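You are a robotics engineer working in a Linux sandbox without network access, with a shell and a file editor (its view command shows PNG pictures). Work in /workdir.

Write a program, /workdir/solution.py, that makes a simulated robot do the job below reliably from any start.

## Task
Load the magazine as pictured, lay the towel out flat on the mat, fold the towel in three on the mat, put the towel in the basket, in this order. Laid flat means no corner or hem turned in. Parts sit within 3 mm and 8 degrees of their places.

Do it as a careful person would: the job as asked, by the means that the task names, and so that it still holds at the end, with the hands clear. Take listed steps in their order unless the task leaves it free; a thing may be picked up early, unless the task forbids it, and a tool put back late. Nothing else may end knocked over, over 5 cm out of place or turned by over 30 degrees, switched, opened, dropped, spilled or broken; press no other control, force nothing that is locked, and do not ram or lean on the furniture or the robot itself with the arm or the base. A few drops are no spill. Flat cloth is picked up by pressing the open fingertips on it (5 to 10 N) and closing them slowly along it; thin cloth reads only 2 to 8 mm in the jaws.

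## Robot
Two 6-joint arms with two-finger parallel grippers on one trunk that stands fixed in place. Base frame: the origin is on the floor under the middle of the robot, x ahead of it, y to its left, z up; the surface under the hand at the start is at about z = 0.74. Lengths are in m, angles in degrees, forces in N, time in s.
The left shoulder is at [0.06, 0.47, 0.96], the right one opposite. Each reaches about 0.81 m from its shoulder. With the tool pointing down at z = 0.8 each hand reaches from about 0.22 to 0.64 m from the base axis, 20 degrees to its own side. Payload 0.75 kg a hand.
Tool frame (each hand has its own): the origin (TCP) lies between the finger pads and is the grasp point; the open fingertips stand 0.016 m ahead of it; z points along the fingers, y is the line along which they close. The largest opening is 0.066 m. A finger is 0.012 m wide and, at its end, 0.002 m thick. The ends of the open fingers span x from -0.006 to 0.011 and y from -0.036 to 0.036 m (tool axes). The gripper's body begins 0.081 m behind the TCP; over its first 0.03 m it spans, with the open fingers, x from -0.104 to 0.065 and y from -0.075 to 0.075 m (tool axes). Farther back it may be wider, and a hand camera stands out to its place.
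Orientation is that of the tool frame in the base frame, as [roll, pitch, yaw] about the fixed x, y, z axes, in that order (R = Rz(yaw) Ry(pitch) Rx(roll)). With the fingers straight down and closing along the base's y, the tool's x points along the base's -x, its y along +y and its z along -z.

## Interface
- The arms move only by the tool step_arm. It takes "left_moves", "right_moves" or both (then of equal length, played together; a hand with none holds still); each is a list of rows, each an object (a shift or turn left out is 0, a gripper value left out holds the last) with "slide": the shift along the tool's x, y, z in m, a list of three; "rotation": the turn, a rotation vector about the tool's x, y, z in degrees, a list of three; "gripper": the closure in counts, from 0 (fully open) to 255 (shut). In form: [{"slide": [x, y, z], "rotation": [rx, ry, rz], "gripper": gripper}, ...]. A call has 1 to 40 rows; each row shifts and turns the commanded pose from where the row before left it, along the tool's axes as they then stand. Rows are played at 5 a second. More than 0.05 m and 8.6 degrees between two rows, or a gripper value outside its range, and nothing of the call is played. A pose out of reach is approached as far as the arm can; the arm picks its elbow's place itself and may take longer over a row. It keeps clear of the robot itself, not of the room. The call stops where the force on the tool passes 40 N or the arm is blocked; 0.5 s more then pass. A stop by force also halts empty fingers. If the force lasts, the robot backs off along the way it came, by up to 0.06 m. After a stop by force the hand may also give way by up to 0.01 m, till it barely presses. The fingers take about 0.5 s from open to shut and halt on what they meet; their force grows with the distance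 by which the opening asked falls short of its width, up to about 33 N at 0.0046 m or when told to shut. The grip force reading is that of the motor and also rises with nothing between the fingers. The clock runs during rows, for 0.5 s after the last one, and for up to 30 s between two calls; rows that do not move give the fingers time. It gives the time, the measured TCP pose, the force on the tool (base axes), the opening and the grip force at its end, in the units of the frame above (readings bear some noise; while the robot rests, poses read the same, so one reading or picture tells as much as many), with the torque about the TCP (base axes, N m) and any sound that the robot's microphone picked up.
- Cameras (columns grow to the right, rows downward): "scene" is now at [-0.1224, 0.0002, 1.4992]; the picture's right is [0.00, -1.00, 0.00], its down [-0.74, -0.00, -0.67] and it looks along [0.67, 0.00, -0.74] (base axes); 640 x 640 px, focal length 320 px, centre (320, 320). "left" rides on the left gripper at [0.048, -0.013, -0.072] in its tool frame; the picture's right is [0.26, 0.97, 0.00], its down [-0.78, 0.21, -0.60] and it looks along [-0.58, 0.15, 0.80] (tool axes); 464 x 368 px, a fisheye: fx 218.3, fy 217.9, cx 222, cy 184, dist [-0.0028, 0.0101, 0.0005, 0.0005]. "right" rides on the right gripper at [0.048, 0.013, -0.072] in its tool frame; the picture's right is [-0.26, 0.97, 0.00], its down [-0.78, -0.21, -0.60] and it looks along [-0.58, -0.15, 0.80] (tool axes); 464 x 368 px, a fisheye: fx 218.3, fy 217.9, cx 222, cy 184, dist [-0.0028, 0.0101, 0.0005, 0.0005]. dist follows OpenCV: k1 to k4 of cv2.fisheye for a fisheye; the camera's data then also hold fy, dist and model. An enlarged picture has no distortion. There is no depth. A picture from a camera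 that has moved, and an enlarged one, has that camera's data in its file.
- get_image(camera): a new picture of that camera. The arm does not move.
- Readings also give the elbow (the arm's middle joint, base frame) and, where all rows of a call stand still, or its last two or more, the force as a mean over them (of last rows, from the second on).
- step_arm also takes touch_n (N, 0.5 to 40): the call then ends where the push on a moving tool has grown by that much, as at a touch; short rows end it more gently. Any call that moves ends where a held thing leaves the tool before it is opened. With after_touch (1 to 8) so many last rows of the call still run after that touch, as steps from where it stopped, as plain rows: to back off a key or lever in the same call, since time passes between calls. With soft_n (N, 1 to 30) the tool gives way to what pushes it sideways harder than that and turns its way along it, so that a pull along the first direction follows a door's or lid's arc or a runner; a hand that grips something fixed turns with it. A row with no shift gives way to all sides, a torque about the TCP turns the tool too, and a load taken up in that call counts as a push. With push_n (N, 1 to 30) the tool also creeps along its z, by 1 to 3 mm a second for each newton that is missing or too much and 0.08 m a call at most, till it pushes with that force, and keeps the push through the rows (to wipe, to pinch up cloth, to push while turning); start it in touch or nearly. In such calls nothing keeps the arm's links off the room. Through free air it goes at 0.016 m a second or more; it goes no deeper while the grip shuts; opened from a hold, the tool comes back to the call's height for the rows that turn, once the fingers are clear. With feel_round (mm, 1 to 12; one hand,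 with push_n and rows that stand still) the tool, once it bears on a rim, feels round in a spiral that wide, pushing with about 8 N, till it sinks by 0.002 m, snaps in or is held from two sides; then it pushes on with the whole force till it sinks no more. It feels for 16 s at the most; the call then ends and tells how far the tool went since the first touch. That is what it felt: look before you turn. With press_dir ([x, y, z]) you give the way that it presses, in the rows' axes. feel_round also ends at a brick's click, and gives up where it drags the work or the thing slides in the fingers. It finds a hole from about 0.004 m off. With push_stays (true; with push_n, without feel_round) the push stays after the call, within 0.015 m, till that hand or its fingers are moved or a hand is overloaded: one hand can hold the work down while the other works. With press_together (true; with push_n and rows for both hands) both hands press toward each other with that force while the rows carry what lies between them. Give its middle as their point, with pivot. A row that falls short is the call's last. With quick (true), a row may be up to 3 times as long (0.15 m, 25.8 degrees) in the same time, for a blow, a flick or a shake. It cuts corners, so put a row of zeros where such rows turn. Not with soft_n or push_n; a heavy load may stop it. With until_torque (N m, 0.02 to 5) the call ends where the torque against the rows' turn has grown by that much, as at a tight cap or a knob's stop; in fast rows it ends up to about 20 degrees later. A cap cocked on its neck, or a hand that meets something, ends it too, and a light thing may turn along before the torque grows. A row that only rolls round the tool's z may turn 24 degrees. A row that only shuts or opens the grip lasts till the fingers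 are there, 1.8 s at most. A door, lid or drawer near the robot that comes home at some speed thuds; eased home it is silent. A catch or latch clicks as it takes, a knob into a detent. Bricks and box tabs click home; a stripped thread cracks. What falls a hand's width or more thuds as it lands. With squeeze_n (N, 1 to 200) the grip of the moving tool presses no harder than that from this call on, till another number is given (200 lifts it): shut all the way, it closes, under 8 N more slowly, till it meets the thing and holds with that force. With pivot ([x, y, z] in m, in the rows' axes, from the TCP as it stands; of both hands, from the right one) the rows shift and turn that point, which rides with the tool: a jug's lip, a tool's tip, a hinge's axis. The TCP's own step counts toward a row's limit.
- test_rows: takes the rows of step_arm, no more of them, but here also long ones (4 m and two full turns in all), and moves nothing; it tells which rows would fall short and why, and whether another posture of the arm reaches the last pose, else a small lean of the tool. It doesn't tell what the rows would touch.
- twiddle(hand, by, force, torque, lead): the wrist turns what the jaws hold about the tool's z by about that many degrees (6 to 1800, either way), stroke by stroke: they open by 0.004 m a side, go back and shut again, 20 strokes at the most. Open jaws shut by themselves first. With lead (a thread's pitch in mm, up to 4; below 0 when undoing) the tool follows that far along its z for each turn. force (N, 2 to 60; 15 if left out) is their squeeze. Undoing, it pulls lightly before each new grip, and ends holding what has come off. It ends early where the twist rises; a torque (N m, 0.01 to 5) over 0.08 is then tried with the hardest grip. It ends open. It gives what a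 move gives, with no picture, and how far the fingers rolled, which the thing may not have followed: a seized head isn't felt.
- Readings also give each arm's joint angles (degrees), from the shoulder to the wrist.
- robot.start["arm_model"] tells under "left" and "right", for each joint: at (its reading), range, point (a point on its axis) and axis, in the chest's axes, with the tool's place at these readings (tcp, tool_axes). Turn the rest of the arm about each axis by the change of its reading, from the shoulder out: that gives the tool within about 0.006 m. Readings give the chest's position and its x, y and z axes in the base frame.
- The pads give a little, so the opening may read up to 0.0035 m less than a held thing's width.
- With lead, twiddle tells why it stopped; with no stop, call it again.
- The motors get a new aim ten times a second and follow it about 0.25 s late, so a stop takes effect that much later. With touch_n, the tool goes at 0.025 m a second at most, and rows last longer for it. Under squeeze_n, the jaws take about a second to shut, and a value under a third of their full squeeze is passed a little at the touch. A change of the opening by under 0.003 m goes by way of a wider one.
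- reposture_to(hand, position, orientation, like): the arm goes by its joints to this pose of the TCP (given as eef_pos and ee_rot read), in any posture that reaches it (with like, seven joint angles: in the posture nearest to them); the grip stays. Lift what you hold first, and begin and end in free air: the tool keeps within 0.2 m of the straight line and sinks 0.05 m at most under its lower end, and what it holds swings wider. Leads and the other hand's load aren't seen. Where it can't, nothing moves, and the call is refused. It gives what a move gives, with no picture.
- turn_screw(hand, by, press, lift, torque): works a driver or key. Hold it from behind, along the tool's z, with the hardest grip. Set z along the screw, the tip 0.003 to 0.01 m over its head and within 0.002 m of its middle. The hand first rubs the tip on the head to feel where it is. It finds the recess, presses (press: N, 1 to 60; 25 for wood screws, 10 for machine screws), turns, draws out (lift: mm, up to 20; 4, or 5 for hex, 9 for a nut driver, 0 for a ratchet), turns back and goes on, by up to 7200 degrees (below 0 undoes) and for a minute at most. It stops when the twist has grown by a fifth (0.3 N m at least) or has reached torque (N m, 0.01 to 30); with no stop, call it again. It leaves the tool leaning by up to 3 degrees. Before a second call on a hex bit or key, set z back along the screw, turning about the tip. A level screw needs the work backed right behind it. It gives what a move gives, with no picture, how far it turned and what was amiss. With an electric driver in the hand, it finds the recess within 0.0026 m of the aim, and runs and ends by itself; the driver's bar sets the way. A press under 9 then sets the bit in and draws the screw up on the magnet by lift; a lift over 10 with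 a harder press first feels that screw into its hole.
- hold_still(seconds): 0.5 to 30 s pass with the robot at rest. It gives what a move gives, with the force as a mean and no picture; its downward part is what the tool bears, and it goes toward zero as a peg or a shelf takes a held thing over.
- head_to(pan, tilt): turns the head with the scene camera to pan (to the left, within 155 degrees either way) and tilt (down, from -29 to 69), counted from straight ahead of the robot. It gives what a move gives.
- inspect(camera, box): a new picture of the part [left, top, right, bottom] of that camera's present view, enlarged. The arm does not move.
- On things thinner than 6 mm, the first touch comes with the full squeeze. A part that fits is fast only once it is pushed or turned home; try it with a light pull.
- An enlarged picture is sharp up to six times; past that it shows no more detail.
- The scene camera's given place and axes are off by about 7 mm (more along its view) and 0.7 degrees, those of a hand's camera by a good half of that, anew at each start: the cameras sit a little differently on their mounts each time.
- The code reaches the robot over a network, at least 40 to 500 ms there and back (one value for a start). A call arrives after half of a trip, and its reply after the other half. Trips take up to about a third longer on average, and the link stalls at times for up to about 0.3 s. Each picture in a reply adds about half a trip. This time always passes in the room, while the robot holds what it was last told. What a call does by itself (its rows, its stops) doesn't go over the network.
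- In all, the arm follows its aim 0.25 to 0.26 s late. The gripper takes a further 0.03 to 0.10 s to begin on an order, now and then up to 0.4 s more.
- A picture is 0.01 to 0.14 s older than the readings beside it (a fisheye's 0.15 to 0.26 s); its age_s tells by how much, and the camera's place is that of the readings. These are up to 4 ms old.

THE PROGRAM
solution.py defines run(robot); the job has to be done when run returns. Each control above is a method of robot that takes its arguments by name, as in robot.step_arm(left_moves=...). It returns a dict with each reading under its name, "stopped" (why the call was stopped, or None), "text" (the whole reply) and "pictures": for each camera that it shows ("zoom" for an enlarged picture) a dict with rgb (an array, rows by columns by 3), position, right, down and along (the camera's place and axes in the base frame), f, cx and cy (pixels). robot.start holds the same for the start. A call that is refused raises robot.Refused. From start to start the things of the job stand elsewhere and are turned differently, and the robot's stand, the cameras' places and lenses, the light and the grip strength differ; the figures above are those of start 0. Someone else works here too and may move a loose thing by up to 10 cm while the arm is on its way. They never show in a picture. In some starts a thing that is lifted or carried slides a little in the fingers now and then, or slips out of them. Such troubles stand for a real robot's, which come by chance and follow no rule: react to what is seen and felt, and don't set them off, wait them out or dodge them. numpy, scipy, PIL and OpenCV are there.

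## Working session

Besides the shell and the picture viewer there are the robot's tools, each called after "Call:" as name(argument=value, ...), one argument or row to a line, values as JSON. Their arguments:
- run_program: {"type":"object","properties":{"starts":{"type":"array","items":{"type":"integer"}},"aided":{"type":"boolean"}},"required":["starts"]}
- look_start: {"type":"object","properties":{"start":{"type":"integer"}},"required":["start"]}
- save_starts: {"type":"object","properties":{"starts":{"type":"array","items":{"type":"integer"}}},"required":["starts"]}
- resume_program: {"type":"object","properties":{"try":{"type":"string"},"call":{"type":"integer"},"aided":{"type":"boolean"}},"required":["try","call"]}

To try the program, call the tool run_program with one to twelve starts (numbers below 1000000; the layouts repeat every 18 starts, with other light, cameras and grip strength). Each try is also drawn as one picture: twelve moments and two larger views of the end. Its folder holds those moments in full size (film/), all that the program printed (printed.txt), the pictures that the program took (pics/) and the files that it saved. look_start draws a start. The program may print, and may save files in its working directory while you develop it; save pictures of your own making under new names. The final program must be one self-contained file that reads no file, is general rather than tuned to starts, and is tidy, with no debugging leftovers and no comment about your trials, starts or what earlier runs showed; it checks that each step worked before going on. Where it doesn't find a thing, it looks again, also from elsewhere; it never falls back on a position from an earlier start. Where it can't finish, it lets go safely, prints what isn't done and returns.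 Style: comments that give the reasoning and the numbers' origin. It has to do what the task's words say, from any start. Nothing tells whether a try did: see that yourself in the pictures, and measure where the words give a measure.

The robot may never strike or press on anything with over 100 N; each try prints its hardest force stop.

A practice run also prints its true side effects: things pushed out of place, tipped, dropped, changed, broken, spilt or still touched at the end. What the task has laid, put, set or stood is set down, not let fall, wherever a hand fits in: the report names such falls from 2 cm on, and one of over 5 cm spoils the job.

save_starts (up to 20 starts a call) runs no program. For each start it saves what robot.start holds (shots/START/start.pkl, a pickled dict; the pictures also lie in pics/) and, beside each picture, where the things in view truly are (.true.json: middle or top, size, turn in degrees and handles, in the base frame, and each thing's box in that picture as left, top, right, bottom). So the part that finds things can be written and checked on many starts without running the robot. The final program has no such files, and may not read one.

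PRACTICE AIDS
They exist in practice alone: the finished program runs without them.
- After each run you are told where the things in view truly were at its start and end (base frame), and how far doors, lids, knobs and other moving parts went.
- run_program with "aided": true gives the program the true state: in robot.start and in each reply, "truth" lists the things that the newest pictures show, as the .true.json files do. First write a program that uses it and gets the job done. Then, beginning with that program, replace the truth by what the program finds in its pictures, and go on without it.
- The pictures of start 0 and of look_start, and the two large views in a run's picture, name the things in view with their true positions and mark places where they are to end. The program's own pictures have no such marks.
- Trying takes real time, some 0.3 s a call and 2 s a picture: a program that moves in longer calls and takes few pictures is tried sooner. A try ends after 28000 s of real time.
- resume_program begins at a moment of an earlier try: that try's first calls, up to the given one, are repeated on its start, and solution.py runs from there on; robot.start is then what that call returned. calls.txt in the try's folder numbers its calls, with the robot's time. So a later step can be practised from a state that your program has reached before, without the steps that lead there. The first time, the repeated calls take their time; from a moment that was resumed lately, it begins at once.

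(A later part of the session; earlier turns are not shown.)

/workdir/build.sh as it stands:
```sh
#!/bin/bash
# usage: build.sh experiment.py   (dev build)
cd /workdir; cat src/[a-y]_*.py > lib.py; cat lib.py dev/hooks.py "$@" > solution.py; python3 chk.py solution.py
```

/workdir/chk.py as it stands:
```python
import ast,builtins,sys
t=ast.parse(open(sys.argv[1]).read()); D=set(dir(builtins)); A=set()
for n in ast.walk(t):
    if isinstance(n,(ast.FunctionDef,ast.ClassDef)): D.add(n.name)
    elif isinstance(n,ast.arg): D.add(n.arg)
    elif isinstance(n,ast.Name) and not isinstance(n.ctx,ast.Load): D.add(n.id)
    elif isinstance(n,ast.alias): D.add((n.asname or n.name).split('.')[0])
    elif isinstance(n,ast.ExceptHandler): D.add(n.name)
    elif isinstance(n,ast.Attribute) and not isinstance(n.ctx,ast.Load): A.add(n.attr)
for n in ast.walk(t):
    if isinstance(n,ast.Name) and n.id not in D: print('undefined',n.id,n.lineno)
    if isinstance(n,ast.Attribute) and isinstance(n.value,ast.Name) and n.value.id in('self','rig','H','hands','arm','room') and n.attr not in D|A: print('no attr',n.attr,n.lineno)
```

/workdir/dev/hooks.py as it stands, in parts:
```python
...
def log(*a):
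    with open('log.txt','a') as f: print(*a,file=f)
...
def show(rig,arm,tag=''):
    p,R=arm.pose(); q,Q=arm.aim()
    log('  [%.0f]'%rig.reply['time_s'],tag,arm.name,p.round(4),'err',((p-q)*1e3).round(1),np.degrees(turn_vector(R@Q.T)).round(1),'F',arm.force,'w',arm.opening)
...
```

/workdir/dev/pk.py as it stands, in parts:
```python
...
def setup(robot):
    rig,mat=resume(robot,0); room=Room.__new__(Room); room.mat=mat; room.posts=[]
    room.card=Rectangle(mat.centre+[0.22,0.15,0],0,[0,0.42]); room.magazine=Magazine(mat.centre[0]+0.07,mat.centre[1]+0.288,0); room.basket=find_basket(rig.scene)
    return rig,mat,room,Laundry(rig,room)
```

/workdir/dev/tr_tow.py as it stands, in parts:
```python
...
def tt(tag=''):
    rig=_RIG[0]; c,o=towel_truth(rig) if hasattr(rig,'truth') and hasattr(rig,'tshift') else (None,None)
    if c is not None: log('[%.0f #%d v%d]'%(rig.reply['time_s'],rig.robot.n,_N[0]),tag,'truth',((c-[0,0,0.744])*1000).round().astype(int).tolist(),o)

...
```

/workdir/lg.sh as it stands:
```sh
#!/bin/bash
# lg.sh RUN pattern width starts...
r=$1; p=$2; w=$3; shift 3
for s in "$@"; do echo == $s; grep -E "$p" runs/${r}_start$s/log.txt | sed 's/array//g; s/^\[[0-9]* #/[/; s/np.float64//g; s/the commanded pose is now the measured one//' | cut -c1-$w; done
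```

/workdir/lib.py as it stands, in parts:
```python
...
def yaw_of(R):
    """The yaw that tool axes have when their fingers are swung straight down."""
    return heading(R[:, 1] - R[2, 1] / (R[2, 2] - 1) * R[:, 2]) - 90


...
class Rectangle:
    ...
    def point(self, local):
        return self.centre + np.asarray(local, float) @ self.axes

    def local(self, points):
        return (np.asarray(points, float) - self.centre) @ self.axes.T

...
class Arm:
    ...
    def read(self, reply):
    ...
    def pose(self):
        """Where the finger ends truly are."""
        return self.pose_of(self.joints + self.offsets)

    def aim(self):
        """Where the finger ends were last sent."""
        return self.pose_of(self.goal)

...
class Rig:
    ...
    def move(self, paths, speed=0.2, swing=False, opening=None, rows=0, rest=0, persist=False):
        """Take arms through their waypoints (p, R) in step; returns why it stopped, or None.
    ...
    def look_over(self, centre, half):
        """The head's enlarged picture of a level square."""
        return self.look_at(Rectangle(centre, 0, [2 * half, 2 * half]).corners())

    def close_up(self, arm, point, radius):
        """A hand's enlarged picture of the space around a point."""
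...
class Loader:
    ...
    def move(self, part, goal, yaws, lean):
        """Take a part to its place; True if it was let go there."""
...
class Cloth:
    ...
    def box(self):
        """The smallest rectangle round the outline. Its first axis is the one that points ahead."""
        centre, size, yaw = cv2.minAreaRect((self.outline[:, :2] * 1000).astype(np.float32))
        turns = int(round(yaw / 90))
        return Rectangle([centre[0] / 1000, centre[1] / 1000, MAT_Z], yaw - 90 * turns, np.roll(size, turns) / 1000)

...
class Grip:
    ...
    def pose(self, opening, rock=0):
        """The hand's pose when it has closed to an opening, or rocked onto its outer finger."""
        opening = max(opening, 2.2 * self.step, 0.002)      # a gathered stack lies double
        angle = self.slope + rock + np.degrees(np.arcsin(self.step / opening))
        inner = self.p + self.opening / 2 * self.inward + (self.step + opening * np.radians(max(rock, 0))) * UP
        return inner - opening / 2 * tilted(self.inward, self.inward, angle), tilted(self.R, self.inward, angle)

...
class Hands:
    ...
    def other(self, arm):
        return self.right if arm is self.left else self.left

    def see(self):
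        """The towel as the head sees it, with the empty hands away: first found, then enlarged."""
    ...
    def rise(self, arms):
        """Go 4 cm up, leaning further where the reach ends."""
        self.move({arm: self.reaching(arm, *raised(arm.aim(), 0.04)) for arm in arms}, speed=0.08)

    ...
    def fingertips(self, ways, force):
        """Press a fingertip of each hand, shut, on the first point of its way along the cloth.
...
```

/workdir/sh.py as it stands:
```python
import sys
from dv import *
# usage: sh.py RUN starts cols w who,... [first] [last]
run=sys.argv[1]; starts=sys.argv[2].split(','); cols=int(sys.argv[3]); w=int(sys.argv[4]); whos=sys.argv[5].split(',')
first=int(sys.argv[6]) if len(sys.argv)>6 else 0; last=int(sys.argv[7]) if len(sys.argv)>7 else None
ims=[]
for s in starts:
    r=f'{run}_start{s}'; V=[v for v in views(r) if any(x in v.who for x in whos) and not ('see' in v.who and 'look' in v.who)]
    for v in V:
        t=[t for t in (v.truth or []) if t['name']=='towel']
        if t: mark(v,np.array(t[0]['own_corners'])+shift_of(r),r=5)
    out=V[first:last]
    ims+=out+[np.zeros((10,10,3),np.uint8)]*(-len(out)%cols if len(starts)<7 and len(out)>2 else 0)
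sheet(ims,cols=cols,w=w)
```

View /workdir/m.png

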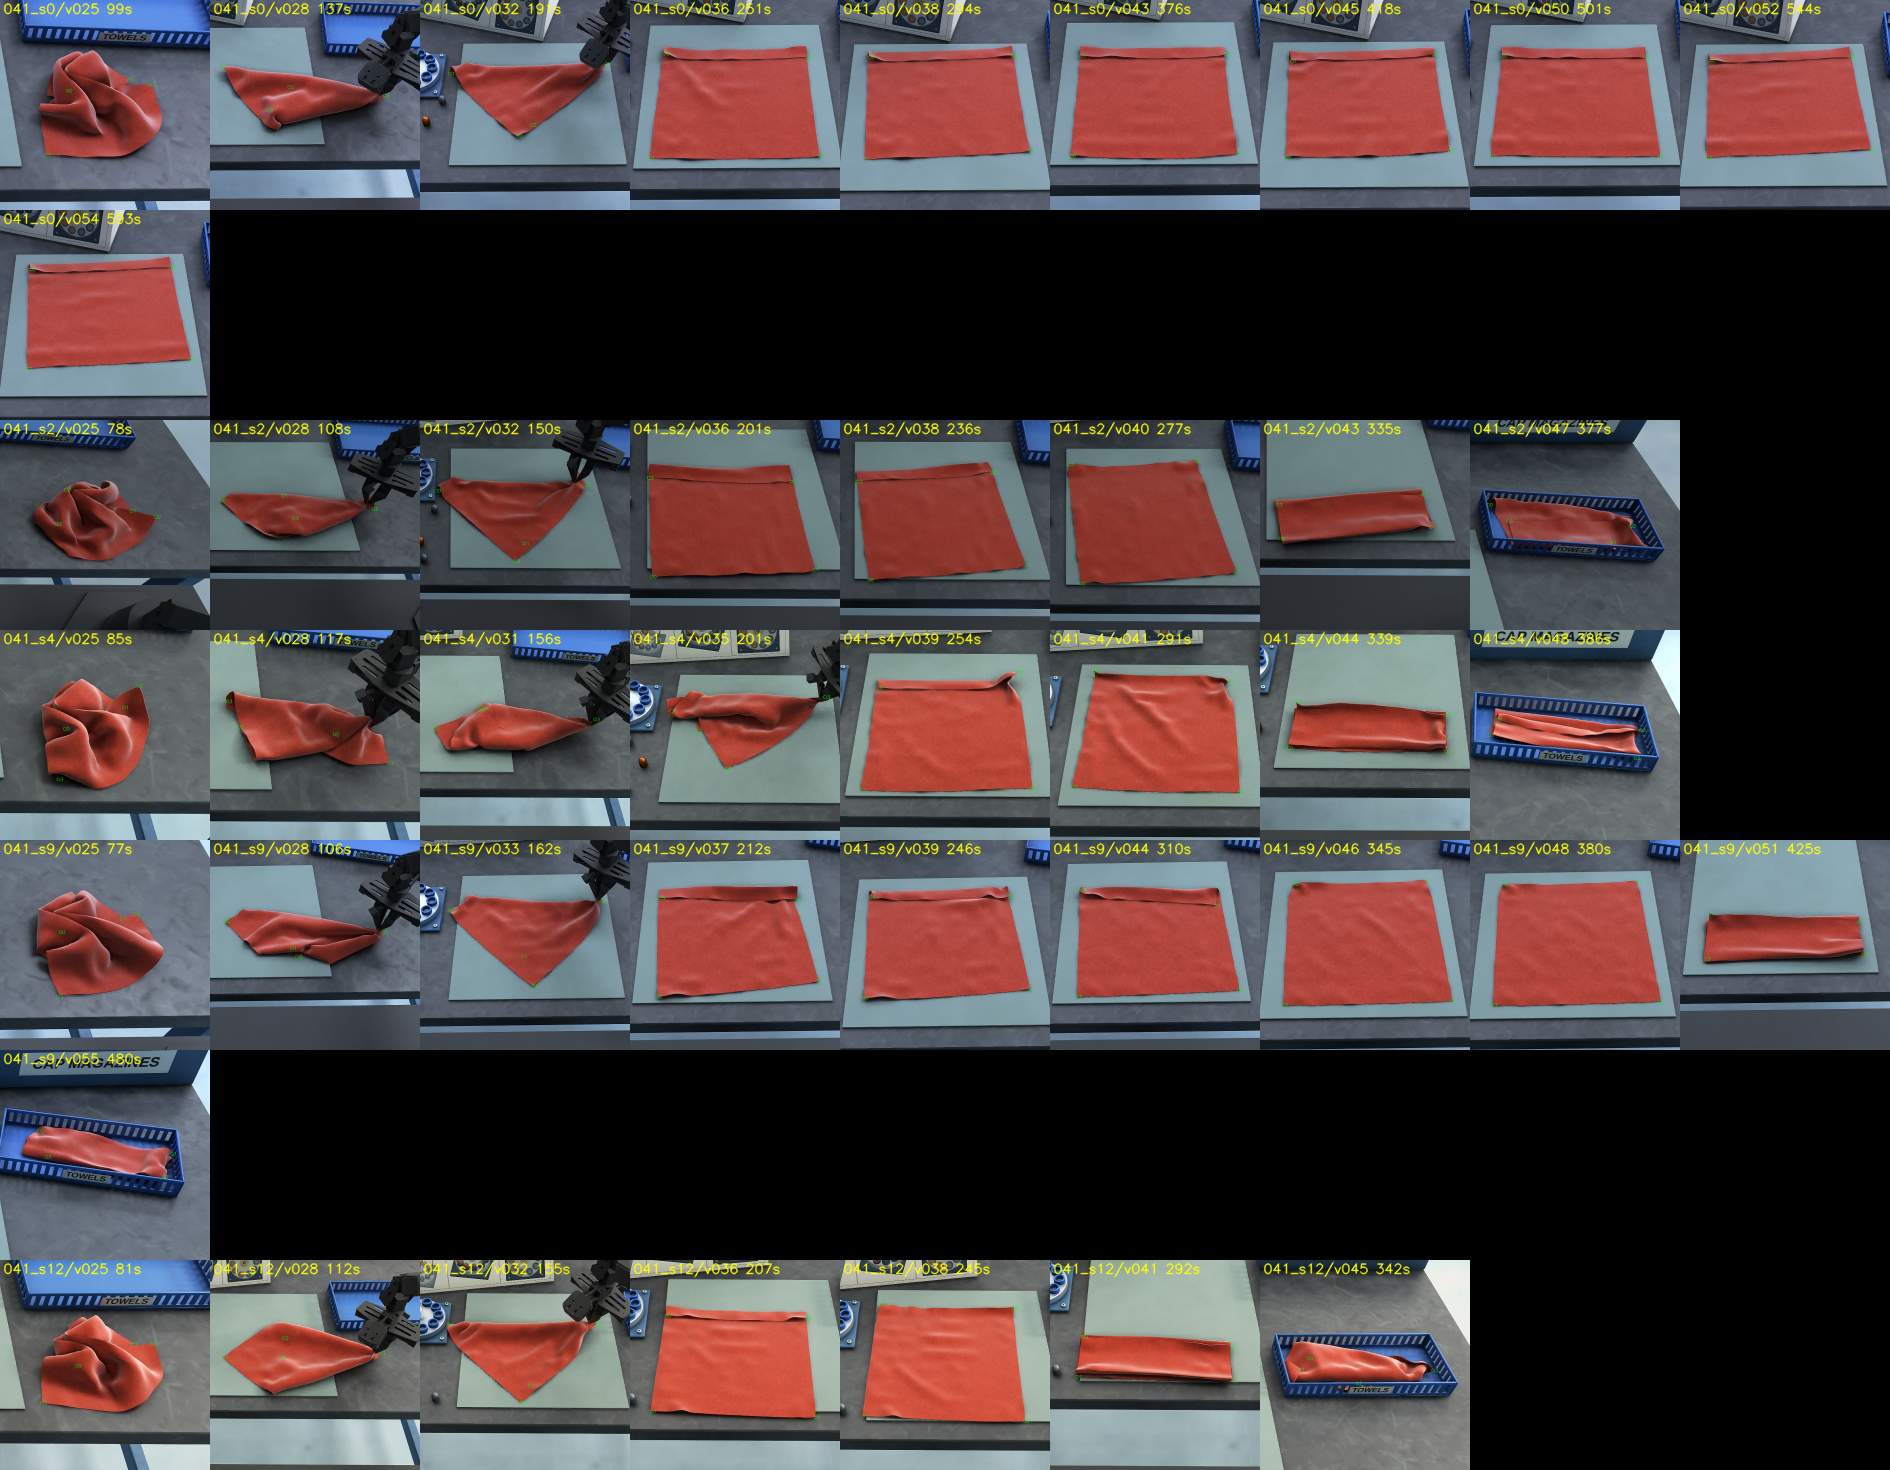

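```bash
cd /workdir && for s in 0 2 9 12 4; do echo == $s; grep -A7 -E "STEP (wipe|smooth)" runs/041_start$s/log.txt | grep -E "STEP (wipe|smooth)|press|tug|truth" | sed 's/array//g; s/np.float64//g' | cut -c1-150; done; ./lg.sh 041 "STEP|TROUBLE|see|pinch" 150 5
```

```text
== 0
[251 #120 v36] STEP wipe
[274 #128 v36] press [('l', (-3.7), (5.6), (8.5)), ('r', (-4.0), (5.7), (7.9))]
[294 #136 v38]  truth [[642, 120, 19], [404, 115, 1], [418, -175, 5], [655, -168, 7]] 0.9
[309 #143 v39] press [('l', (-7.3), (6.2), (14.2))]
[331 #154 v40] press [('r', (-7.2), (7.1), (13.9))]
[376 #174 v43] STEP wipe
[398 #182 v43] press [('l', (-3.2), (5.2), (8.1)), ('r', (-4.0), (6.5), (8.2))]
[418 #190 v45]  truth [[401, 110, 3], [634, 114, 10], [652, -175, 9], [414, -178, 1]] 0.9
[435 #198 v46] press [('l', (-8.2), (8.4), (17.0))]
[457 #209 v47] press [('r', (-5.5), (6.6), (12.8))]
[501 #229 v50] STEP wipe
[523 #237 v50] press [('l', (-4.6), (5.9), (9.5)), ('r', (-4.5), (6.6), (6.2))]
[544 #245 v52]  truth [[635, 122, 15], [400, 113, 1], [416, -182, 1], [654, -170, 3]] 0.92
[544 #245 v52] STEP smooth
[568 #254 v52] press [('l', (-5.1), (5.9), (9.9)), ('r', (-5.6), (7.3), (8.1))]
[578 #261 v52]  truth [[638, 122, 15], [398, 112, 1], [416, -182, 1], [654, -170, 3]] 0.91
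[578 #261 v52] tug ([[([653.8, 110.6]), ([684.8, 112.2])], [([411.8,  98.1]), ([405.2,  97.7])]], None)
[593 #267 v54]  truth [[638, 122, 15], [398, 112, 1], [416, -182, 1], [654, -170, 3]] 0.91
[593 #267 v54] STEP smooth
== 2
[201 #120 v36] STEP wipe
[220 #129 v36] press [('l', (-2.5), (2.7), (5.3)), ('r', (-3.4), (5.3), (10.4))]
[236 #137 v38]  truth [[294, -35, 1], [324, -327, 7], [560, -308, 3], [532, -15, 3]] 0.9
[236 #137 v38] STEP smooth
[257 #147 v38] press [('l', (-4.0), (5.5), (7.9)), ('r', (-4.3), (4.4), (10.6))]
[263 #153 v38]  truth [[299, -36, 1], [324, -327, 7], [614, -301, 6], [586, -16, 23]] 0.99
[263 #153 v38] tug ([[([550.7, -50.6]), ([579.7, -47.8])], [([309.4, -73.8]), ([301. , -74.6])]], None)
[277 #159 v40]  truth [[299, -36, 1], [324, -327, 7], [614, -301, 6], [588, -15, 19]] 0.99
[295 #169 v41] press [('l', (-10.9), (10.7), (11.7)), ('r', (-7.9), (8.3), (9.9))]
== 9
[212 #134 v37] STEP wipe
[229 #142 v37] press [('l', (-1.8), (2.8), (8.9)), ('r', (-4.5), (5.5), (9.3))]
[246 #150 v39]  truth [[345, 116, 7], [364, -179, 3], [582, -164, 13], [588, 121, 11]] 0.88
[257 #157 v40] press [('l', (-7.0), (6.0), (16.6))]
[274 #168 v41] press [('r', (-6.8), (6.2), (14.6))]
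[310 #188 v44] STEP wipe
[328 #196 v44] press [('l', (-2.5), (3.5), (6.3)), ('r', (-4.6), (5.4), (7.7))]
[345 #204 v46]  truth [[613, 109, 1], [619, -172, 1], [322, -187, 1], [317, 109, 2]] 0.99
[345 #204 v46] STEP smooth
[364 #213 v46] press [('l', (-5.2), (6.8), (10.4)), ('r', (-6.7), (6.5), (11.9))]
[368 #217 v46]  truth [[615, 110, 1], [620, -177, 1], [323, -187, 1], [317, 109, 2]] 1.0
[368 #217 v46] tug ([[([598.8,  99.5]), ([598.6, 106.5])], [([ 605.4, -160.7]), ([ 605.7, -173.4])]], None)
[380 #223 v48]  truth [[615, 110, 1], [620, -177, 1], [323, -187, 1], [317, 109, 2]] 1.0
[399 #233 v49] press [('l', (-10.1), (10.7), (9.2)), ('r', (-9.5), (9.8), (9.7))]
== 12
[207 #119 v36] STEP wipe
[227 #127 v36] press [('l', (-5.0), (6.0), (8.9)), ('r', (-3.6), (5.9), (7.8))]
[245 #135 v38]  truth [[693, 92, 9], [398, 109, 0], [389, -186, 1], [680, -196, 12]] 1.0
[265 #145 v39] press [('l', (-12.6), (10.9), (10.9)), ('r', (-10.3), (11.3), (9.3))]
[292 #159 v41]  truth [[479, 102, 24], [399, 109, 0], [391, -186, 1], [465, -188, 19]] 0.33
== 4
[254 #141 v39] STEP wipe
[273 #149 v39] press [('l', (-1.3), (2.9), (7.9)), ('r', (-3.6), (5.7), (8.3))]
[291 #157 v41]  truth [[662, 175, 14], [376, 186, 1], [366, -110, 1], [636, -107, 8]] 0.95
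[312 #167 v42] press [('l', (-7.4), (6.0), (11.8)), ('r', (-11.1), (11.6), (9.4))]
[339 #181 v44]  truth [[464, 175, 35], [381, 185, 1], [374, -111, 1], [450, -115, 16]] 0.32
== 5
[51 v25] see area 0.30 box [ 369.9 -519.1] [189.1 185.9] 7 (329,-612) 96° 72/28 d0.95 | (306,-433) 97° 32/79 d1.28 | (340,-434) 169° 31/4 d2.21 | (377
[51 v25] STEP open_out
[62 v26] pinch right at [ 394.  -576.4] close 56 lean 4 open 48 -> 3.1 slope -0.5
[67 v28] see area 0.39 box [ 374.1 -283.4] [162.8 281.7] -1 (382,-423) 132° 109/4 d0.81 | (296,-154) 82° 79/66 d0.44 | (402,-416) 117° 27/90 d0.61
[82 v29] pinch right at [ 360.1 -175.2] close -170 lean 4 open 48 -> 2.3 slope 1.4
[87 v31] see area 0.35 box [ 368.3 -266.7] [164.4 273.4] -22 (378,-415) 84° 29/53 d0.57 | (367,-402) 176° 4/14 d1.41 | (345,-389) 160° 4/35 d1.27 | (2
[102 v32] pinch right at [ 372.5 -154.1] close -147 lean 4 open 48 -> 2.9 slope 0.8
[107 v34] see area 0.39 box [ 334.5 -278.4] [166.1 284.6] -5 (264,-142) 80° 113/57 d1.17 | (429,-153) 96° 92/47 d0.24 | (402,-416) 110° 16/45 d0.91 | 
TROUBLE Trouble('no corner of the towel was found') ['open_out', 'hold_true_corner']
[116 v36] see area 0.42 box [ 340.2 -285.3] [165.9 291.4] -3 (361,-423) 173° 4/32 d1.24 | (264,-142) 81° 47/56 d1.15 | (429,-155) 96° 83/43 d0.13 | (4
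[116 v36] STEP open_out
[127 v37] pinch right at [ 391.7 -148.8] close 163 lean 4 open 48 -> 3.1 slope 0.3
[132 v39] see area 0.36 box [ 357.8 -226.6] [132.4 386.2] 3 (292,-244) 157° 4/90 d1.58 | (284,-85) 123° 34/119 d0.83 | (335,-34) 89° 82/41 d-0.05 | (4
[144 v40] pinch left at [359.  -92.6] close -176 lean 24 open 48 -> 2.1 slope 1.5
[156 v43] see area 0.53 box [ 397.5 -100.4] [230.1 366.3] -1 (282,-106) 112° 33/36 d0.77 | (483,81) 100° 43/183 d0.19 | (513,56) 125° 63/40 d0.47 | (5
[168 v44] pinch left at [ 313.  -100.1] close 52 lean 15 open 48 -> 0.0 slope 0.5
[181 v45] pinch left at [315.4 -98.7] close 52 lean 15 open 54 -> 2.1 slope 0.3
[196 v48] see area 0.82 box [ 388.6 -104.3] [258.7 297.1] -2 (513,29) 62° 4/61 | (508,-249) 106° 16/90 | (273,-236) 125° 151/28 | (269,46) 92° 232/63 
[196 v48] STEP wipe
[212 v50] see area 0.82 box [ 433.7 -123.2] [260.2 296.1] 5 (531,22) 111° 34/36 | (573,-257) 81° 63/230 | (340,-266) 135° 29/217 | (296,10) 89° 224/4 
[212 v50] STEP open_out
[223 v51] pinch right at [309.  -20.1] close -86 lean 4 open 48 -> 2.6 slope 0.5
[228 v53] see area 0.30 box [ 334.3 -250.9] [158.9 304.8] -13 (357,-413) 77° 4/37 d0.43 | (271,-173) 65° 68/31 d0.82 | (348,-115) 126° 33/32 d1.60 | (
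[242 v54] pinch right at [ 356.5 -130.7] close -152 lean 4 open 48 -> 3.6 slope 1.5
[247 v56] see area 0.38 box [ 352.5 -265.7] [155.8 339.1] 11 (374,-434) 136° 31/4 d0.89 | (354,-428) 134° 56/28 d1.11 | (257,-138) 168° 4/48 d1.52 | (
[262 v57] pinch right at [ 278.5 -145.7] close -107 lean 4 open 48 -> 2.3 slope 1.3
[267 v59] see area 0.36 box [ 355.4 -230.6] [158.4 355.6] -9 (359,-411) 111° 63/4 d0.59 | (283,-175) 110° 72/159 d0.37 | (441,-63) 82° 31/72 d1.11 | (
[279 v60] pinch left at [ 426.5 -110.5] close -136 lean 36 open 48 -> 2.3 slope -0.4
[293 v63] see area 0.49 box [ 477.9 -103.4] [249.1 299.6] -37 (293,-145) 92° 151/156 d0.00 | (489,72) 58° 4/169 d1.70 | (500,65) 68° 30/4 d1.59 | (509
[305 v64] pinch left at [ 324.5 -126.8] close 53 lean 27 open 48 -> 2.6 slope 0.8
[321 v67] see area 0.64 box [ 389.2 -123.4] [262.  291.5] -1 (290,-209) 132° 70/41 d0.51 | (263,24) 87° 210/101 d-0.01 | (504,3) 94° 54/124 d0.39 | (5
[321 v67] STEP open_out
    H.fold(H.lay_flat()); cl=H.see()
```

```bash
cd /workdir && python3 sh.py 041 5 6 310 see,take,_peek
```

```text
(no output)
```

View /workdir/m.png

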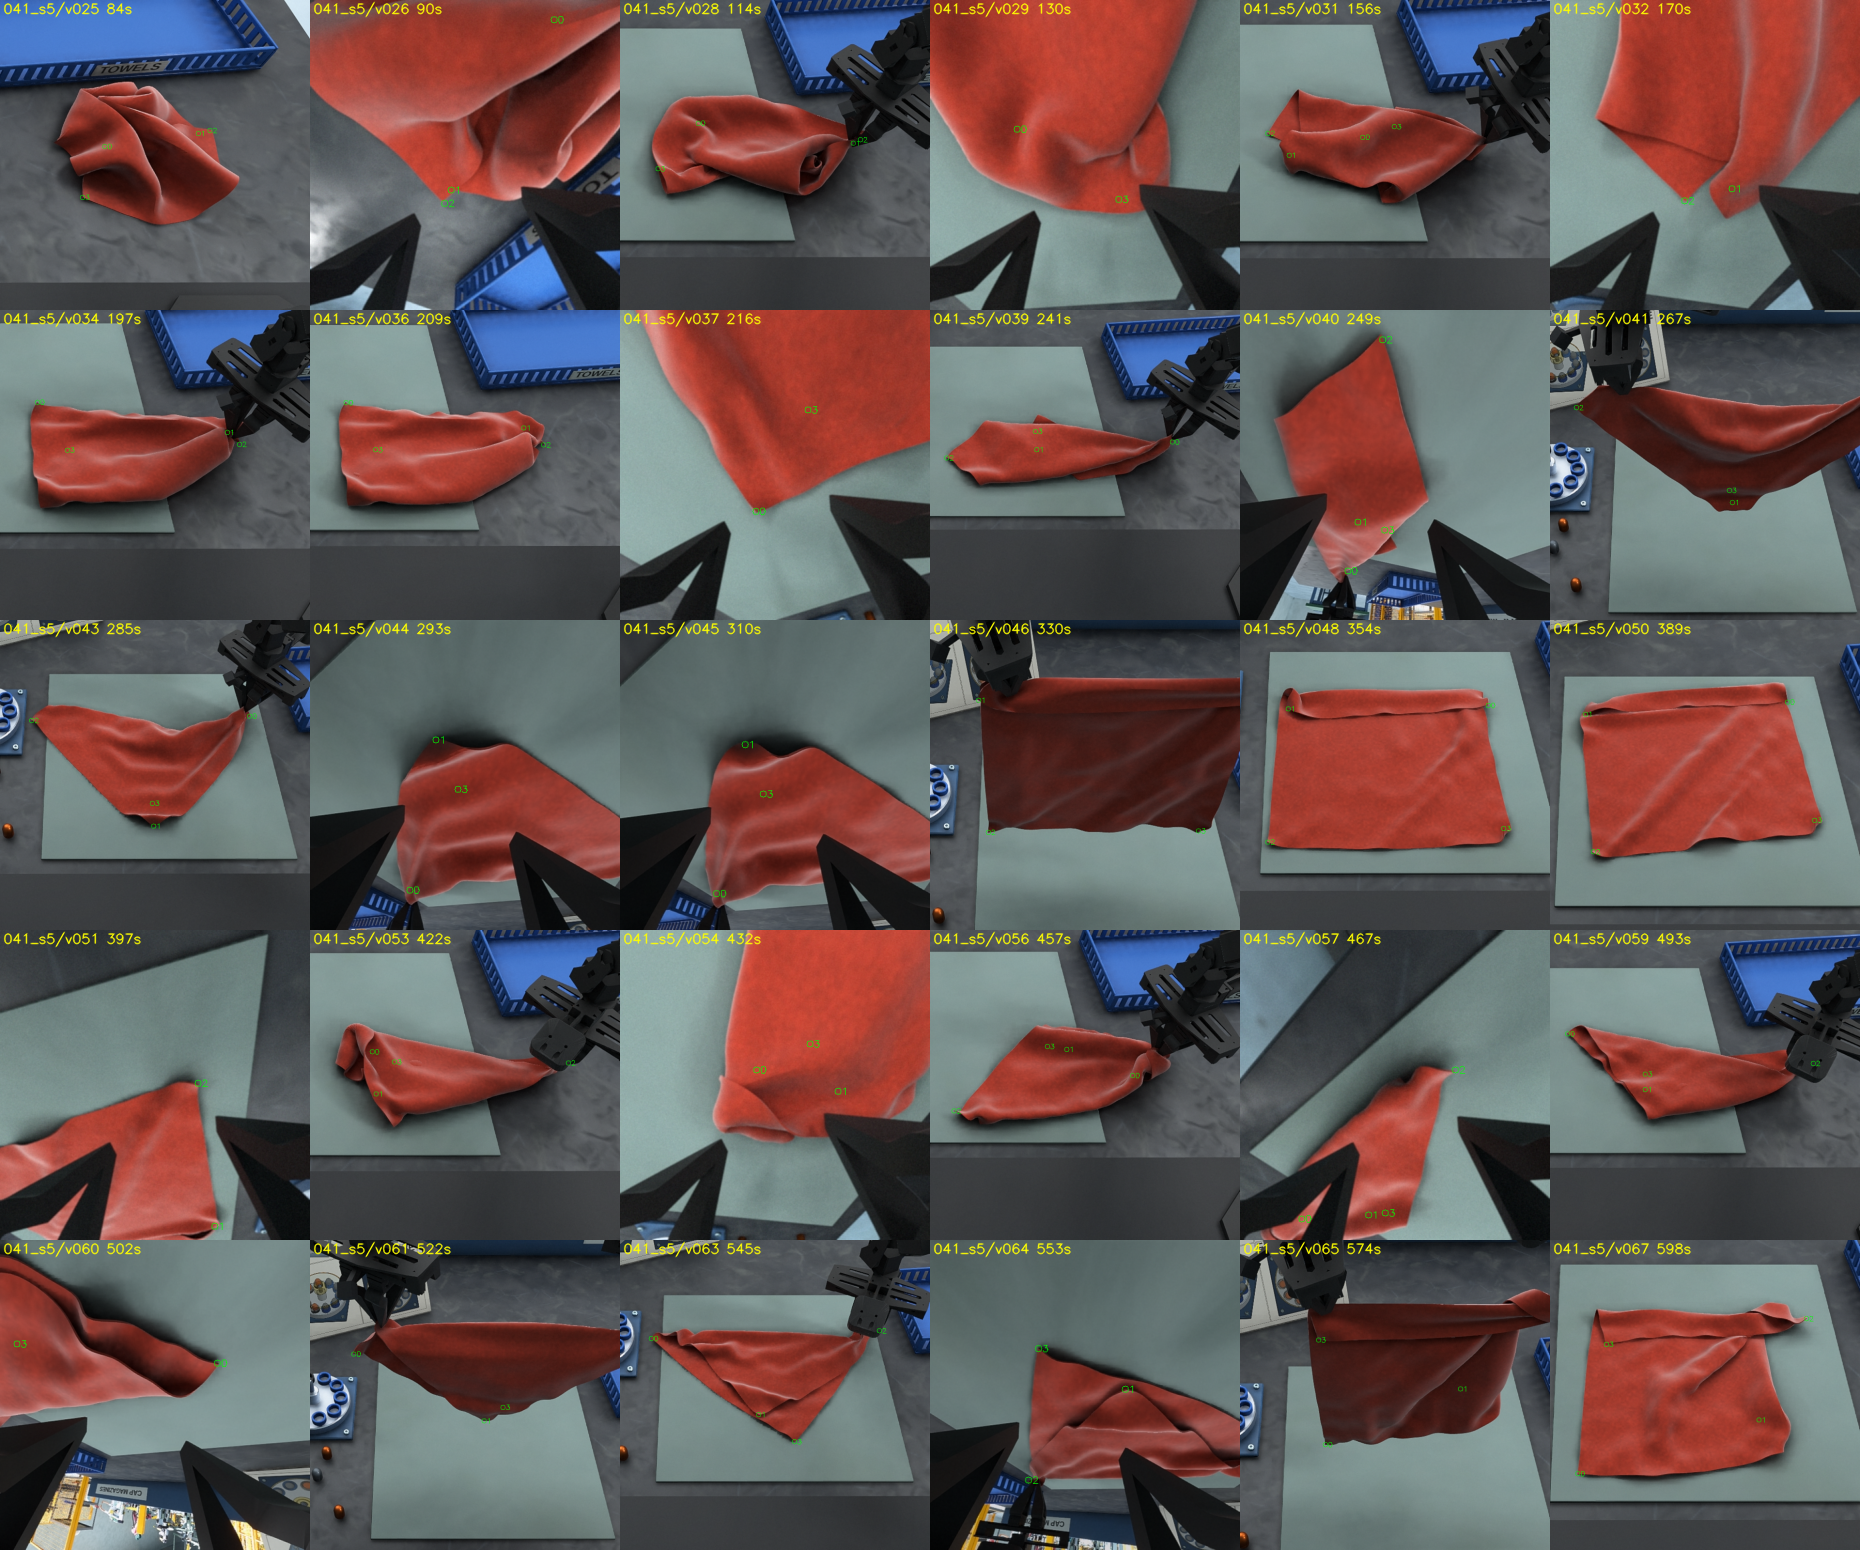

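```bash
cd /workdir && ls -t dev | head -12; for f in $(ls -t dev/e*.py | sed -n 2,6p); do echo "#### $f"; cat $f | cut -c1-220; done; cat dev/pk.py mkstate.py
```

```text
e27.py
tr_tow.py
e26.py
e25.py
st.py
e24.py
e23.py
pk.py
e21.py
e22.py
e20.py
hooks.py
#### dev/e26.py
def main(robot):
    rig,mat,room,H=setup(robot)
    cl=H.see(); b=cl.box(); out=b.local(cl.outline); ways={}
    for arm in H.arms:
        v=arm.side*(b.size[1]/2-0.035); far=out[np.abs(out[:,1]-v)<0.003,0].max()
        ways[arm]=(b.point([far-0.02,v]),b.point([far+0.05,v+arm.side*0.006]))
    stage=H.fingertips(ways,3)
    for sh in (0.33,0.66,1):
        H.move(stage(sh),speed=0.03,rest=1); rig.look_over(b.point([0.13,0]),0.17); tt('wipe')
    H.rise(ways); H.see()
#### dev/e25.py
def main(robot):
    rig,mat,room,H=setup(robot)
    H.lay_in_place(H.near_corners(H.see())); cl=H.see()
    if cl.share<0.965: H.smooth(cl,[]); H.see()
#### dev/e24.py
def main(robot):
    rig,mat=begin(robot); rig.look(); room=Room(rig,mat); H=Laundry(rig,room); last=None; lays=0; done=[]
    for k in range(16):
        try:
            cl=H.see(); cs_=cl.share>0.5 and H.near_corners(cl); log('ROUND',k,'call',rig.robot.n,last,cs_ and [cs(c) for c in cs_.values()])
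            if rig.reply['time_s']>620 and last not in ('fold',): return
            if last in ('fold','stow') and cl.share<0.46 and mat.outside(cl.centre)<0: last='stow'; H.stow(cl); H.see(); return
            if last=='stow': return
            if cl.share>0.84 and last in ('lay','smooth'):
                if cl.share<0.97 and len(done)<3 and H.smooth(cl,done): last='smooth'; continue
                if cl.hems()[0].min()>0.278 or lays>=2: last='fold'; H.fold(cl); continue
            if cs_ and not (last=='lay' and cl.share<0.8): last='lay'; done=[]; lays+=1; H.lay_in_place(cs_)
            else: last='open'; H.open_out(cl)
        except Trouble as e:
            import traceback; log('TROUBLE',repr(e),[f.name for f in traceback.extract_tb(e.__traceback__)][1:]); H.give_up_hold()
#### dev/e23.py
def trial(H,arm,p,inward,lean,opening,tilt,force,yaw):
    R=pointing(yaw,lean); g=H.grip_for(p+(opening/2+MARGIN)*inward,R,opening,inward); g.tilt=tilt
    H.hover(arm,g.pose(opening),opening)
    h=H.press({arm:g.pose(opening)},force,opening)[arm]
    H.move(*[{arm:raised(g.poses(11)[k],h)} for k in range(1,11)],opening=0.0,rows=1,rest=2)
    w=arm.opening; F=arm.force.copy(); H.rig.close_up(arm,arm.pose()[0],0.05)
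    log('TRIAL',arm.name,'lean',lean,'open',opening,'tilt',tilt,'force',force,'h',mm(h),'->',mm(w),F,'v',_N[0])
    H.move(*[{arm:raised(g.poses(6)[k],h)} for k in range(4,-1,-1)],opening=opening,rows=1,rest=1)
    H.rise([arm])
def main(robot):
    rig,mat,room,H=setup(robot); cl=H.see(); b=cl.box()
    for arm in H.arms:
        inward=-arm.side*b.axes[1]
        for k,(tilt,opening,force) in enumerate([(-4,.044,5),(-2,.044,5),(0,.044,5),(2,.044,5),(4,.044,5),(7,.044,5),(2,.034,5),(4,.034,5),(2,.026,5),(2,.044,2)]):
            u=[-0.02,-0.12,0.04,-0.07][k%4]
            v=b.local(cl.outline); v=v[np.abs(v[:,0]-u)<0.004,1]; v=v.max() if arm.side>0 else v.min()
            try: trial(H,arm,b.point([u,v]),inward,4,opening,tilt,force,b.yaw)
            except Trouble as e: log('TROUBLE',e)
            if k%4==3: cl=H.see()
        cl=H.see()
#### dev/e21.py
def main(robot):
    rig,mat,room,H=setup(robot); H.stow(H.see()); H.see()
def peek(rig,*arms,head=True):
    for a in arms:
        p=a.pose()[0]; rig.close_up(a,p,0.05)
    if head: rig.look_over(at_height((rig.left.pose()[0]+rig.right.pose()[0])/2,0.745),0.17)
    tt()
X=np.array([1.,0,0]); Y=np.array([0,1.,0])
def setup(robot):
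    rig,mat=resume(robot,0); room=Room.__new__(Room); room.mat=mat; room.posts=[]
    room.card=Rectangle(mat.centre+[0.22,0.15,0],0,[0,0.42]); room.magazine=Magazine(mat.centre[0]+0.07,mat.centre[1]+0.288,0); room.basket=find_basket(rig.scene)
    return rig,mat,room,Laundry(rig,room)
import sys,pickle,zlib,base64
from dv import *
run=sys.argv[1]; s=int(run.split('start')[1])
st=pickle.load(open(f'shots/{s%18}/start.pkl','rb'))
print('STATE=%r'%base64.b64encode(zlib.compress(pickle.dumps((state(run),st['arm_model'],np.array([t for t in start_truth(s) if t['name']=='mat'][0]['top']))))))
```

```bash
cd /workdir && python3 mkstate.py 041_start0 > dev/st.py && cat > dev/e28.py <<'E'
def plough(H,cl,arm,v,inside,beyond,force,lean=40):
    rig=H.rig; b=cl.box(); out=b.local(cl.outline); line=out[np.abs(out[:,1]-v)<0.003,0]; far,near=line.max(),line.min()
    a=b.point([near+0.03,v])
    ways={arm:(b.point([far-inside,v]),b.point([far+beyond,v])),H.other(arm):(a,a)}
    stage=H.fingertips(ways,force)
    log('lean',np.degrees(np.arccos(-arm.aim()[1][2,2])),yaw_of(arm.aim()[1]))
    for sh in (0.25,0.5,0.75,1):
        H.move(stage(sh),speed=0.03,rest=1); rig.look_over(b.point([0.13,0]),0.17); rig.close_up(arm,arm.pose()[0],0.06); tt('wipe'); show(rig,arm)
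    H.rise(ways); return H.see()
def main(robot):
    rig,mat,room,H=setup(robot)
    cl=H.see(); cl=plough(H,cl,H.right,-0.05,0.05,0.025,3)
    if cl.share<0.95: cl=plough(H,cl,H.right,-0.11,0.05,0.025,1.5)
E
./build.sh dev/st.py dev/tr_tow.py dev/pk.py dev/e28.py
```

```text
(no output)
```

Call:
resume_program(
  try="041_start0",
  call=120,
  aided=true,
)

```text
start 0: the program ran to its end; ended at 314 s after 35 calls; force stops 0; side effects: none; picture: runs/042_start0/film.png
truly, at the start (base frame, m): plain weld tip middle [0.448, 0.213, 0.751], turned 18.0 degrees; plain weld tip middle [0.493, 0.367, 0.751], turned -99.0 degrees; plain weld tip middle [0.407, 0.33, 0.751], turned 72.0 degrees; plain weld tip middle [0.455, 0.5, 0.751], turned 86.0 degrees; plain weld tip middle [0.417, 0.292, 0.751], turned 19.0 degrees; coated weld tip middle [0.507, 0.185, 0.751], turned -117.0 degrees; coated weld tip middle [0.344, 0.35, 0.751], turned -109.0 degrees; coated weld tip middle [0.396, 0.485, 0.751], turned -16.0 degrees; coated weld tip middle [0.432, 0.372, 0.751], turned 55.0 degrees; coated weld tip middle [0.478, 0.319, 0.751], turned 169.0 degrees; magazine cover middle [0.62, 0.415, 0.75], turned 9.0 degrees; towel middle [0.464, -0.33, 0.759], its own corners [[0.489, -0.303, 0.741], [0.511, -0.411, 0.741], [0.496, -0.441, 0.748], [0.361, -0.245, 0.741]], 35% lying open; mat top [0.52, -0.025, 0.744], turned -90.0 degrees; basket top [0.672, -0.422, 0.744], turned -93.0 degrees
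truly, at the end (base frame, m): plain weld tip middle [0.448, 0.213, 0.751], turned 18.0 degrees; plain weld tip middle [0.493, 0.367, 0.751], turned -99.0 degrees; plain weld tip middle [0.407, 0.33, 0.751], turned 72.0 degrees; plain weld tip middle [0.455, 0.5, 0.751], turned 86.0 degrees; plain weld tip middle [0.417, 0.292, 0.751], turned 19.0 degrees; coated weld tip middle [0.507, 0.185, 0.751], turned -117.0 degrees; coated weld tip middle [0.344, 0.35, 0.751], turned -109.0 degrees; coated weld tip middle [0.396, 0.485, 0.751], turned -16.0 degrees; coated weld tip middle [0.432, 0.372, 0.751], turned 55.0 degrees; coated weld tip middle [0.478, 0.319, 0.751], turned 169.0 degrees; magazine cover middle [0.62, 0.415, 0.75], turned 9.0 degrees; towel middle [0.514, -0.023, 0.745], its own corners [[0.66, 0.122, 0.745], [0.365, 0.122, 0.745], [0.37, -0.165, 0.748], [0.666, -0.164, 0.745]], 98% lying open; mat top [0.52, -0.025, 0.744], turned -90.0 degrees; basket top [0.672, -0.422, 0.744], turned -93.0 degrees
wall 56
```

```bash
cd /workdir; cut -c1-190 runs/042_start0/log.txt | sed 's/array//g; s/np.float64//g'; python3 sh.py 042 0 5 360 see,plough
```

```text
[258 #5 v3]  truth [[596, 120, 19], [361, 130, 1], [362, -164, 4], [600, -167, 3]] 0.9
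[258 #5 v3] see area 0.89 box [495.2 -18.6] [278.  296.4] -1 (630,124) 83° 101/274 | (631,-166) 78° 157/74 | (362,-163) 91° 223/240 | (359,129) 89° 276/268 flat False out -17
[282 #13 v3] press [('r', (-0.9), (5.6), (4.8)), ('l', (-4.6), (5.6), (11.8))]
lean 47.999999999999986 22.997418353021956
[284 #16 v5] wipe truth [[596, 120, 19], [361, 130, 1], [362, -164, 4], [600, -167, 3]] 0.9
  [284]  right [ 0.5925 -0.0683  0.7539] err [1.  1.3 2.9] [-0.1 -0.3  0.4] F [-9.9 -8.1  7.6] w 0.0
[287 #19 v7] wipe truth [[595, 120, 19], [361, 130, 1], [362, -164, 4], [598, -164, 7]] 0.9
  [287]  right [ 0.6088 -0.0676  0.7529] err [-1.4  2.2  1.8] [-0.1 -0.3  0.4] F [-8.4 -6.8  7.6] w 0.0
[291 #22 v9] wipe truth [[657, 121, 3], [361, 130, 1], [362, -164, 4], [632, -158, 35]] 0.96
  [291]  right [ 0.6291 -0.0701  0.7533] err [ 0.1 -0.1  2.2] [-0.  -0.2  0.1] F [-12.1  -9.4   8. ] w 0.0
[294 #25 v11] wipe truth [[659, 126, 1], [363, 126, 1], [370, -163, 5], [594, -136, 4]] 0.94
  [294]  right [ 0.6471 -0.0659  0.7535] err [-0.6  4.3  2.4] [ 0.1 -0.4  0.4] F [-15.3 -11.3   6.6] w 0.0
[313 #32 v13]  truth [[660, 125, 1], [365, 125, 1], [370, -162, 4], [666, -161, 1]] 0.98
[313 #32 v13] see area 0.99 box [516.4 -18.8] [307.5 291.9] 0 (657,124) 95° 43/297 | (662,-161) 94° 294/96 | (371,-161) 92° 230/292 | (363,124) 88° 298/227 flat True out -23
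```

View /workdir/m.png

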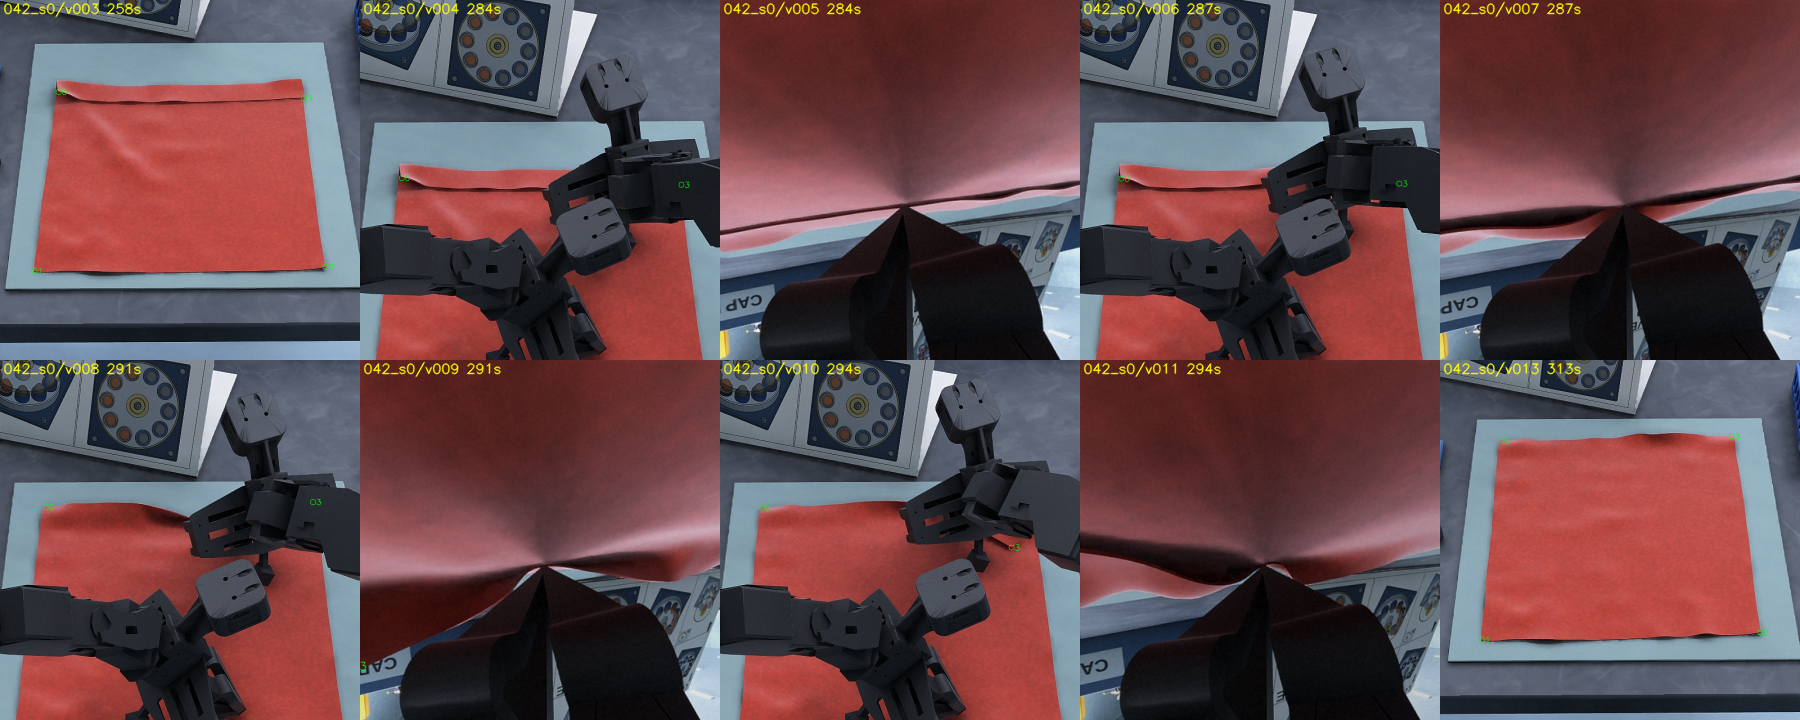

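```bash
cd /workdir && python3 - <<'E'
s=open('dev/e28.py').read()
s=s[:s.index('def main')]
open('dev/plough.py','w').write(s)
open('dev/e28.py','w').write('''def main(robot):
    rig,mat,room,H=setup(robot)
    cl=H.see(); cl=plough(H,cl,H.right,-0.06,0.05,0.012,6)
    if cl.share<0.95: cl=plough(H,cl,H.right,-0.11,0.05,0.025,1.5)
''')
E
./build.sh dev/st.py dev/tr_tow.py dev/pk.py dev/plough.py dev/e28.py
```

```text
(no output)
```

Call:
resume_program(
  try="041_start0",
  call=120,
  aided=true,
)

```text
start 0: the program ran to its end; ended at 315 s after 36 calls; force stops 0; side effects: none; picture: runs/043_start0/film.png
truly, at the start (base frame, m): plain weld tip middle [0.448, 0.213, 0.751], turned 18.0 degrees; plain weld tip middle [0.493, 0.367, 0.751], turned -99.0 degrees; plain weld tip middle [0.407, 0.33, 0.751], turned 72.0 degrees; plain weld tip middle [0.455, 0.5, 0.751], turned 86.0 degrees; plain weld tip middle [0.417, 0.292, 0.751], turned 19.0 degrees; coated weld tip middle [0.507, 0.185, 0.751], turned -117.0 degrees; coated weld tip middle [0.344, 0.35, 0.751], turned -109.0 degrees; coated weld tip middle [0.396, 0.485, 0.751], turned -16.0 degrees; coated weld tip middle [0.432, 0.372, 0.751], turned 55.0 degrees; coated weld tip middle [0.478, 0.319, 0.751], turned 169.0 degrees; magazine cover middle [0.62, 0.415, 0.75], turned 9.0 degrees; towel middle [0.464, -0.33, 0.759], its own corners [[0.489, -0.303, 0.741], [0.511, -0.411, 0.741], [0.496, -0.441, 0.748], [0.361, -0.245, 0.741]], 35% lying open; mat top [0.52, -0.025, 0.744], turned -90.0 degrees; basket top [0.672, -0.422, 0.744], turned -93.0 degrees
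truly, at the end (base frame, m): plain weld tip middle [0.448, 0.213, 0.751], turned 18.0 degrees; plain weld tip middle [0.493, 0.367, 0.751], turned -99.0 degrees; plain weld tip middle [0.407, 0.33, 0.751], turned 72.0 degrees; plain weld tip middle [0.455, 0.5, 0.751], turned 86.0 degrees; plain weld tip middle [0.417, 0.292, 0.751], turned 19.0 degrees; coated weld tip middle [0.507, 0.185, 0.751], turned -117.0 degrees; coated weld tip middle [0.344, 0.35, 0.751], turned -109.0 degrees; coated weld tip middle [0.396, 0.485, 0.751], turned -16.0 degrees; coated weld tip middle [0.432, 0.372, 0.751], turned 55.0 degrees; coated weld tip middle [0.478, 0.319, 0.751], turned 169.0 degrees; magazine cover middle [0.62, 0.415, 0.75], turned 9.0 degrees; towel middle [0.509, -0.022, 0.745], its own corners [[0.657, 0.12, 0.745], [0.361, 0.126, 0.745], [0.364, -0.166, 0.749], [0.659, -0.166, 0.746]], 99% lying open; mat top [0.52, -0.025, 0.744], turned -90.0 degrees; basket top [0.672, -0.422, 0.744], turned -93.0 degrees
wall 57
```

```bash
cd /workdir; cut -c1-190 runs/043_start0/log.txt | sed 's/array//g; s/np.float64//g'; python3 sh.py 043 0 5 360 see,plough
```

```text
[258 #5 v3]  truth [[596, 120, 19], [361, 130, 1], [362, -164, 4], [600, -167, 3]] 0.9
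[258 #5 v3] see area 0.89 box [495.4 -18.6] [278.8 295.7] -1 (630,124) 84° 102/274 | (632,-165) 78° 169/79 | (362,-163) 91° 222/240 | (359,129) 88° 275/290 flat False out -17
[283 #14 v3] press [('r', (-8.8), (10.4), (11.3)), ('l', (-7.3), (7.6), (10.8))]
lean 39.99999999999999 37.21635636194969
[285 #17 v5] wipe truth [[596, 120, 19], [361, 130, 1], [363, -163, 5], [600, -166, 3]] 0.9
  [285]  right [ 0.5887 -0.072   0.7518] err [-0.7  7.8  9.3] [ 0.4 -0.8  0.6] F [-18.1  -9.1   9.7] w 0.0
[288 #20 v7] wipe truth [[595, 120, 19], [361, 130, 1], [363, -163, 5], [598, -164, 6]] 0.9
  [288]  right [ 0.6034 -0.0725  0.7518] err [-1.5  7.6  9.2] [ 0.4 -0.7  0.6] F [-17.7  -9.5  10. ] w 0.0
[292 #23 v9] wipe truth [[591, 121, 17], [361, 129, 1], [364, -163, 5], [596, -157, 18]] 0.9
  [292]  right [ 0.6201 -0.0727  0.7518] err [-0.3  7.5  9.3] [ 0.4 -0.8  0.6] F [-18.7 -10.    9.1] w 0.0
[295 #26 v11] wipe truth [[657, 122, 1], [361, 129, 1], [364, -163, 5], [631, -154, 36]] 0.96
  [295]  right [ 0.634  -0.0727  0.7519] err [-1.9  7.8  9.3] [ 0.5 -0.7  0.8] F [-14.   -6.6   8.4] w 0.0
[313 #33 v13]  truth [[657, 123, 1], [361, 129, 1], [364, -163, 5], [659, -163, 2]] 0.99
[313 #33 v13] see area 0.99 box [512.  -17.9] [307. 295.] -0 (654,122) 96° 41/297 | (657,-162) 94° 297/67 | (365,-162) 91° 238/294 | (360,128) 88° 297/290 flat True out -19
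```

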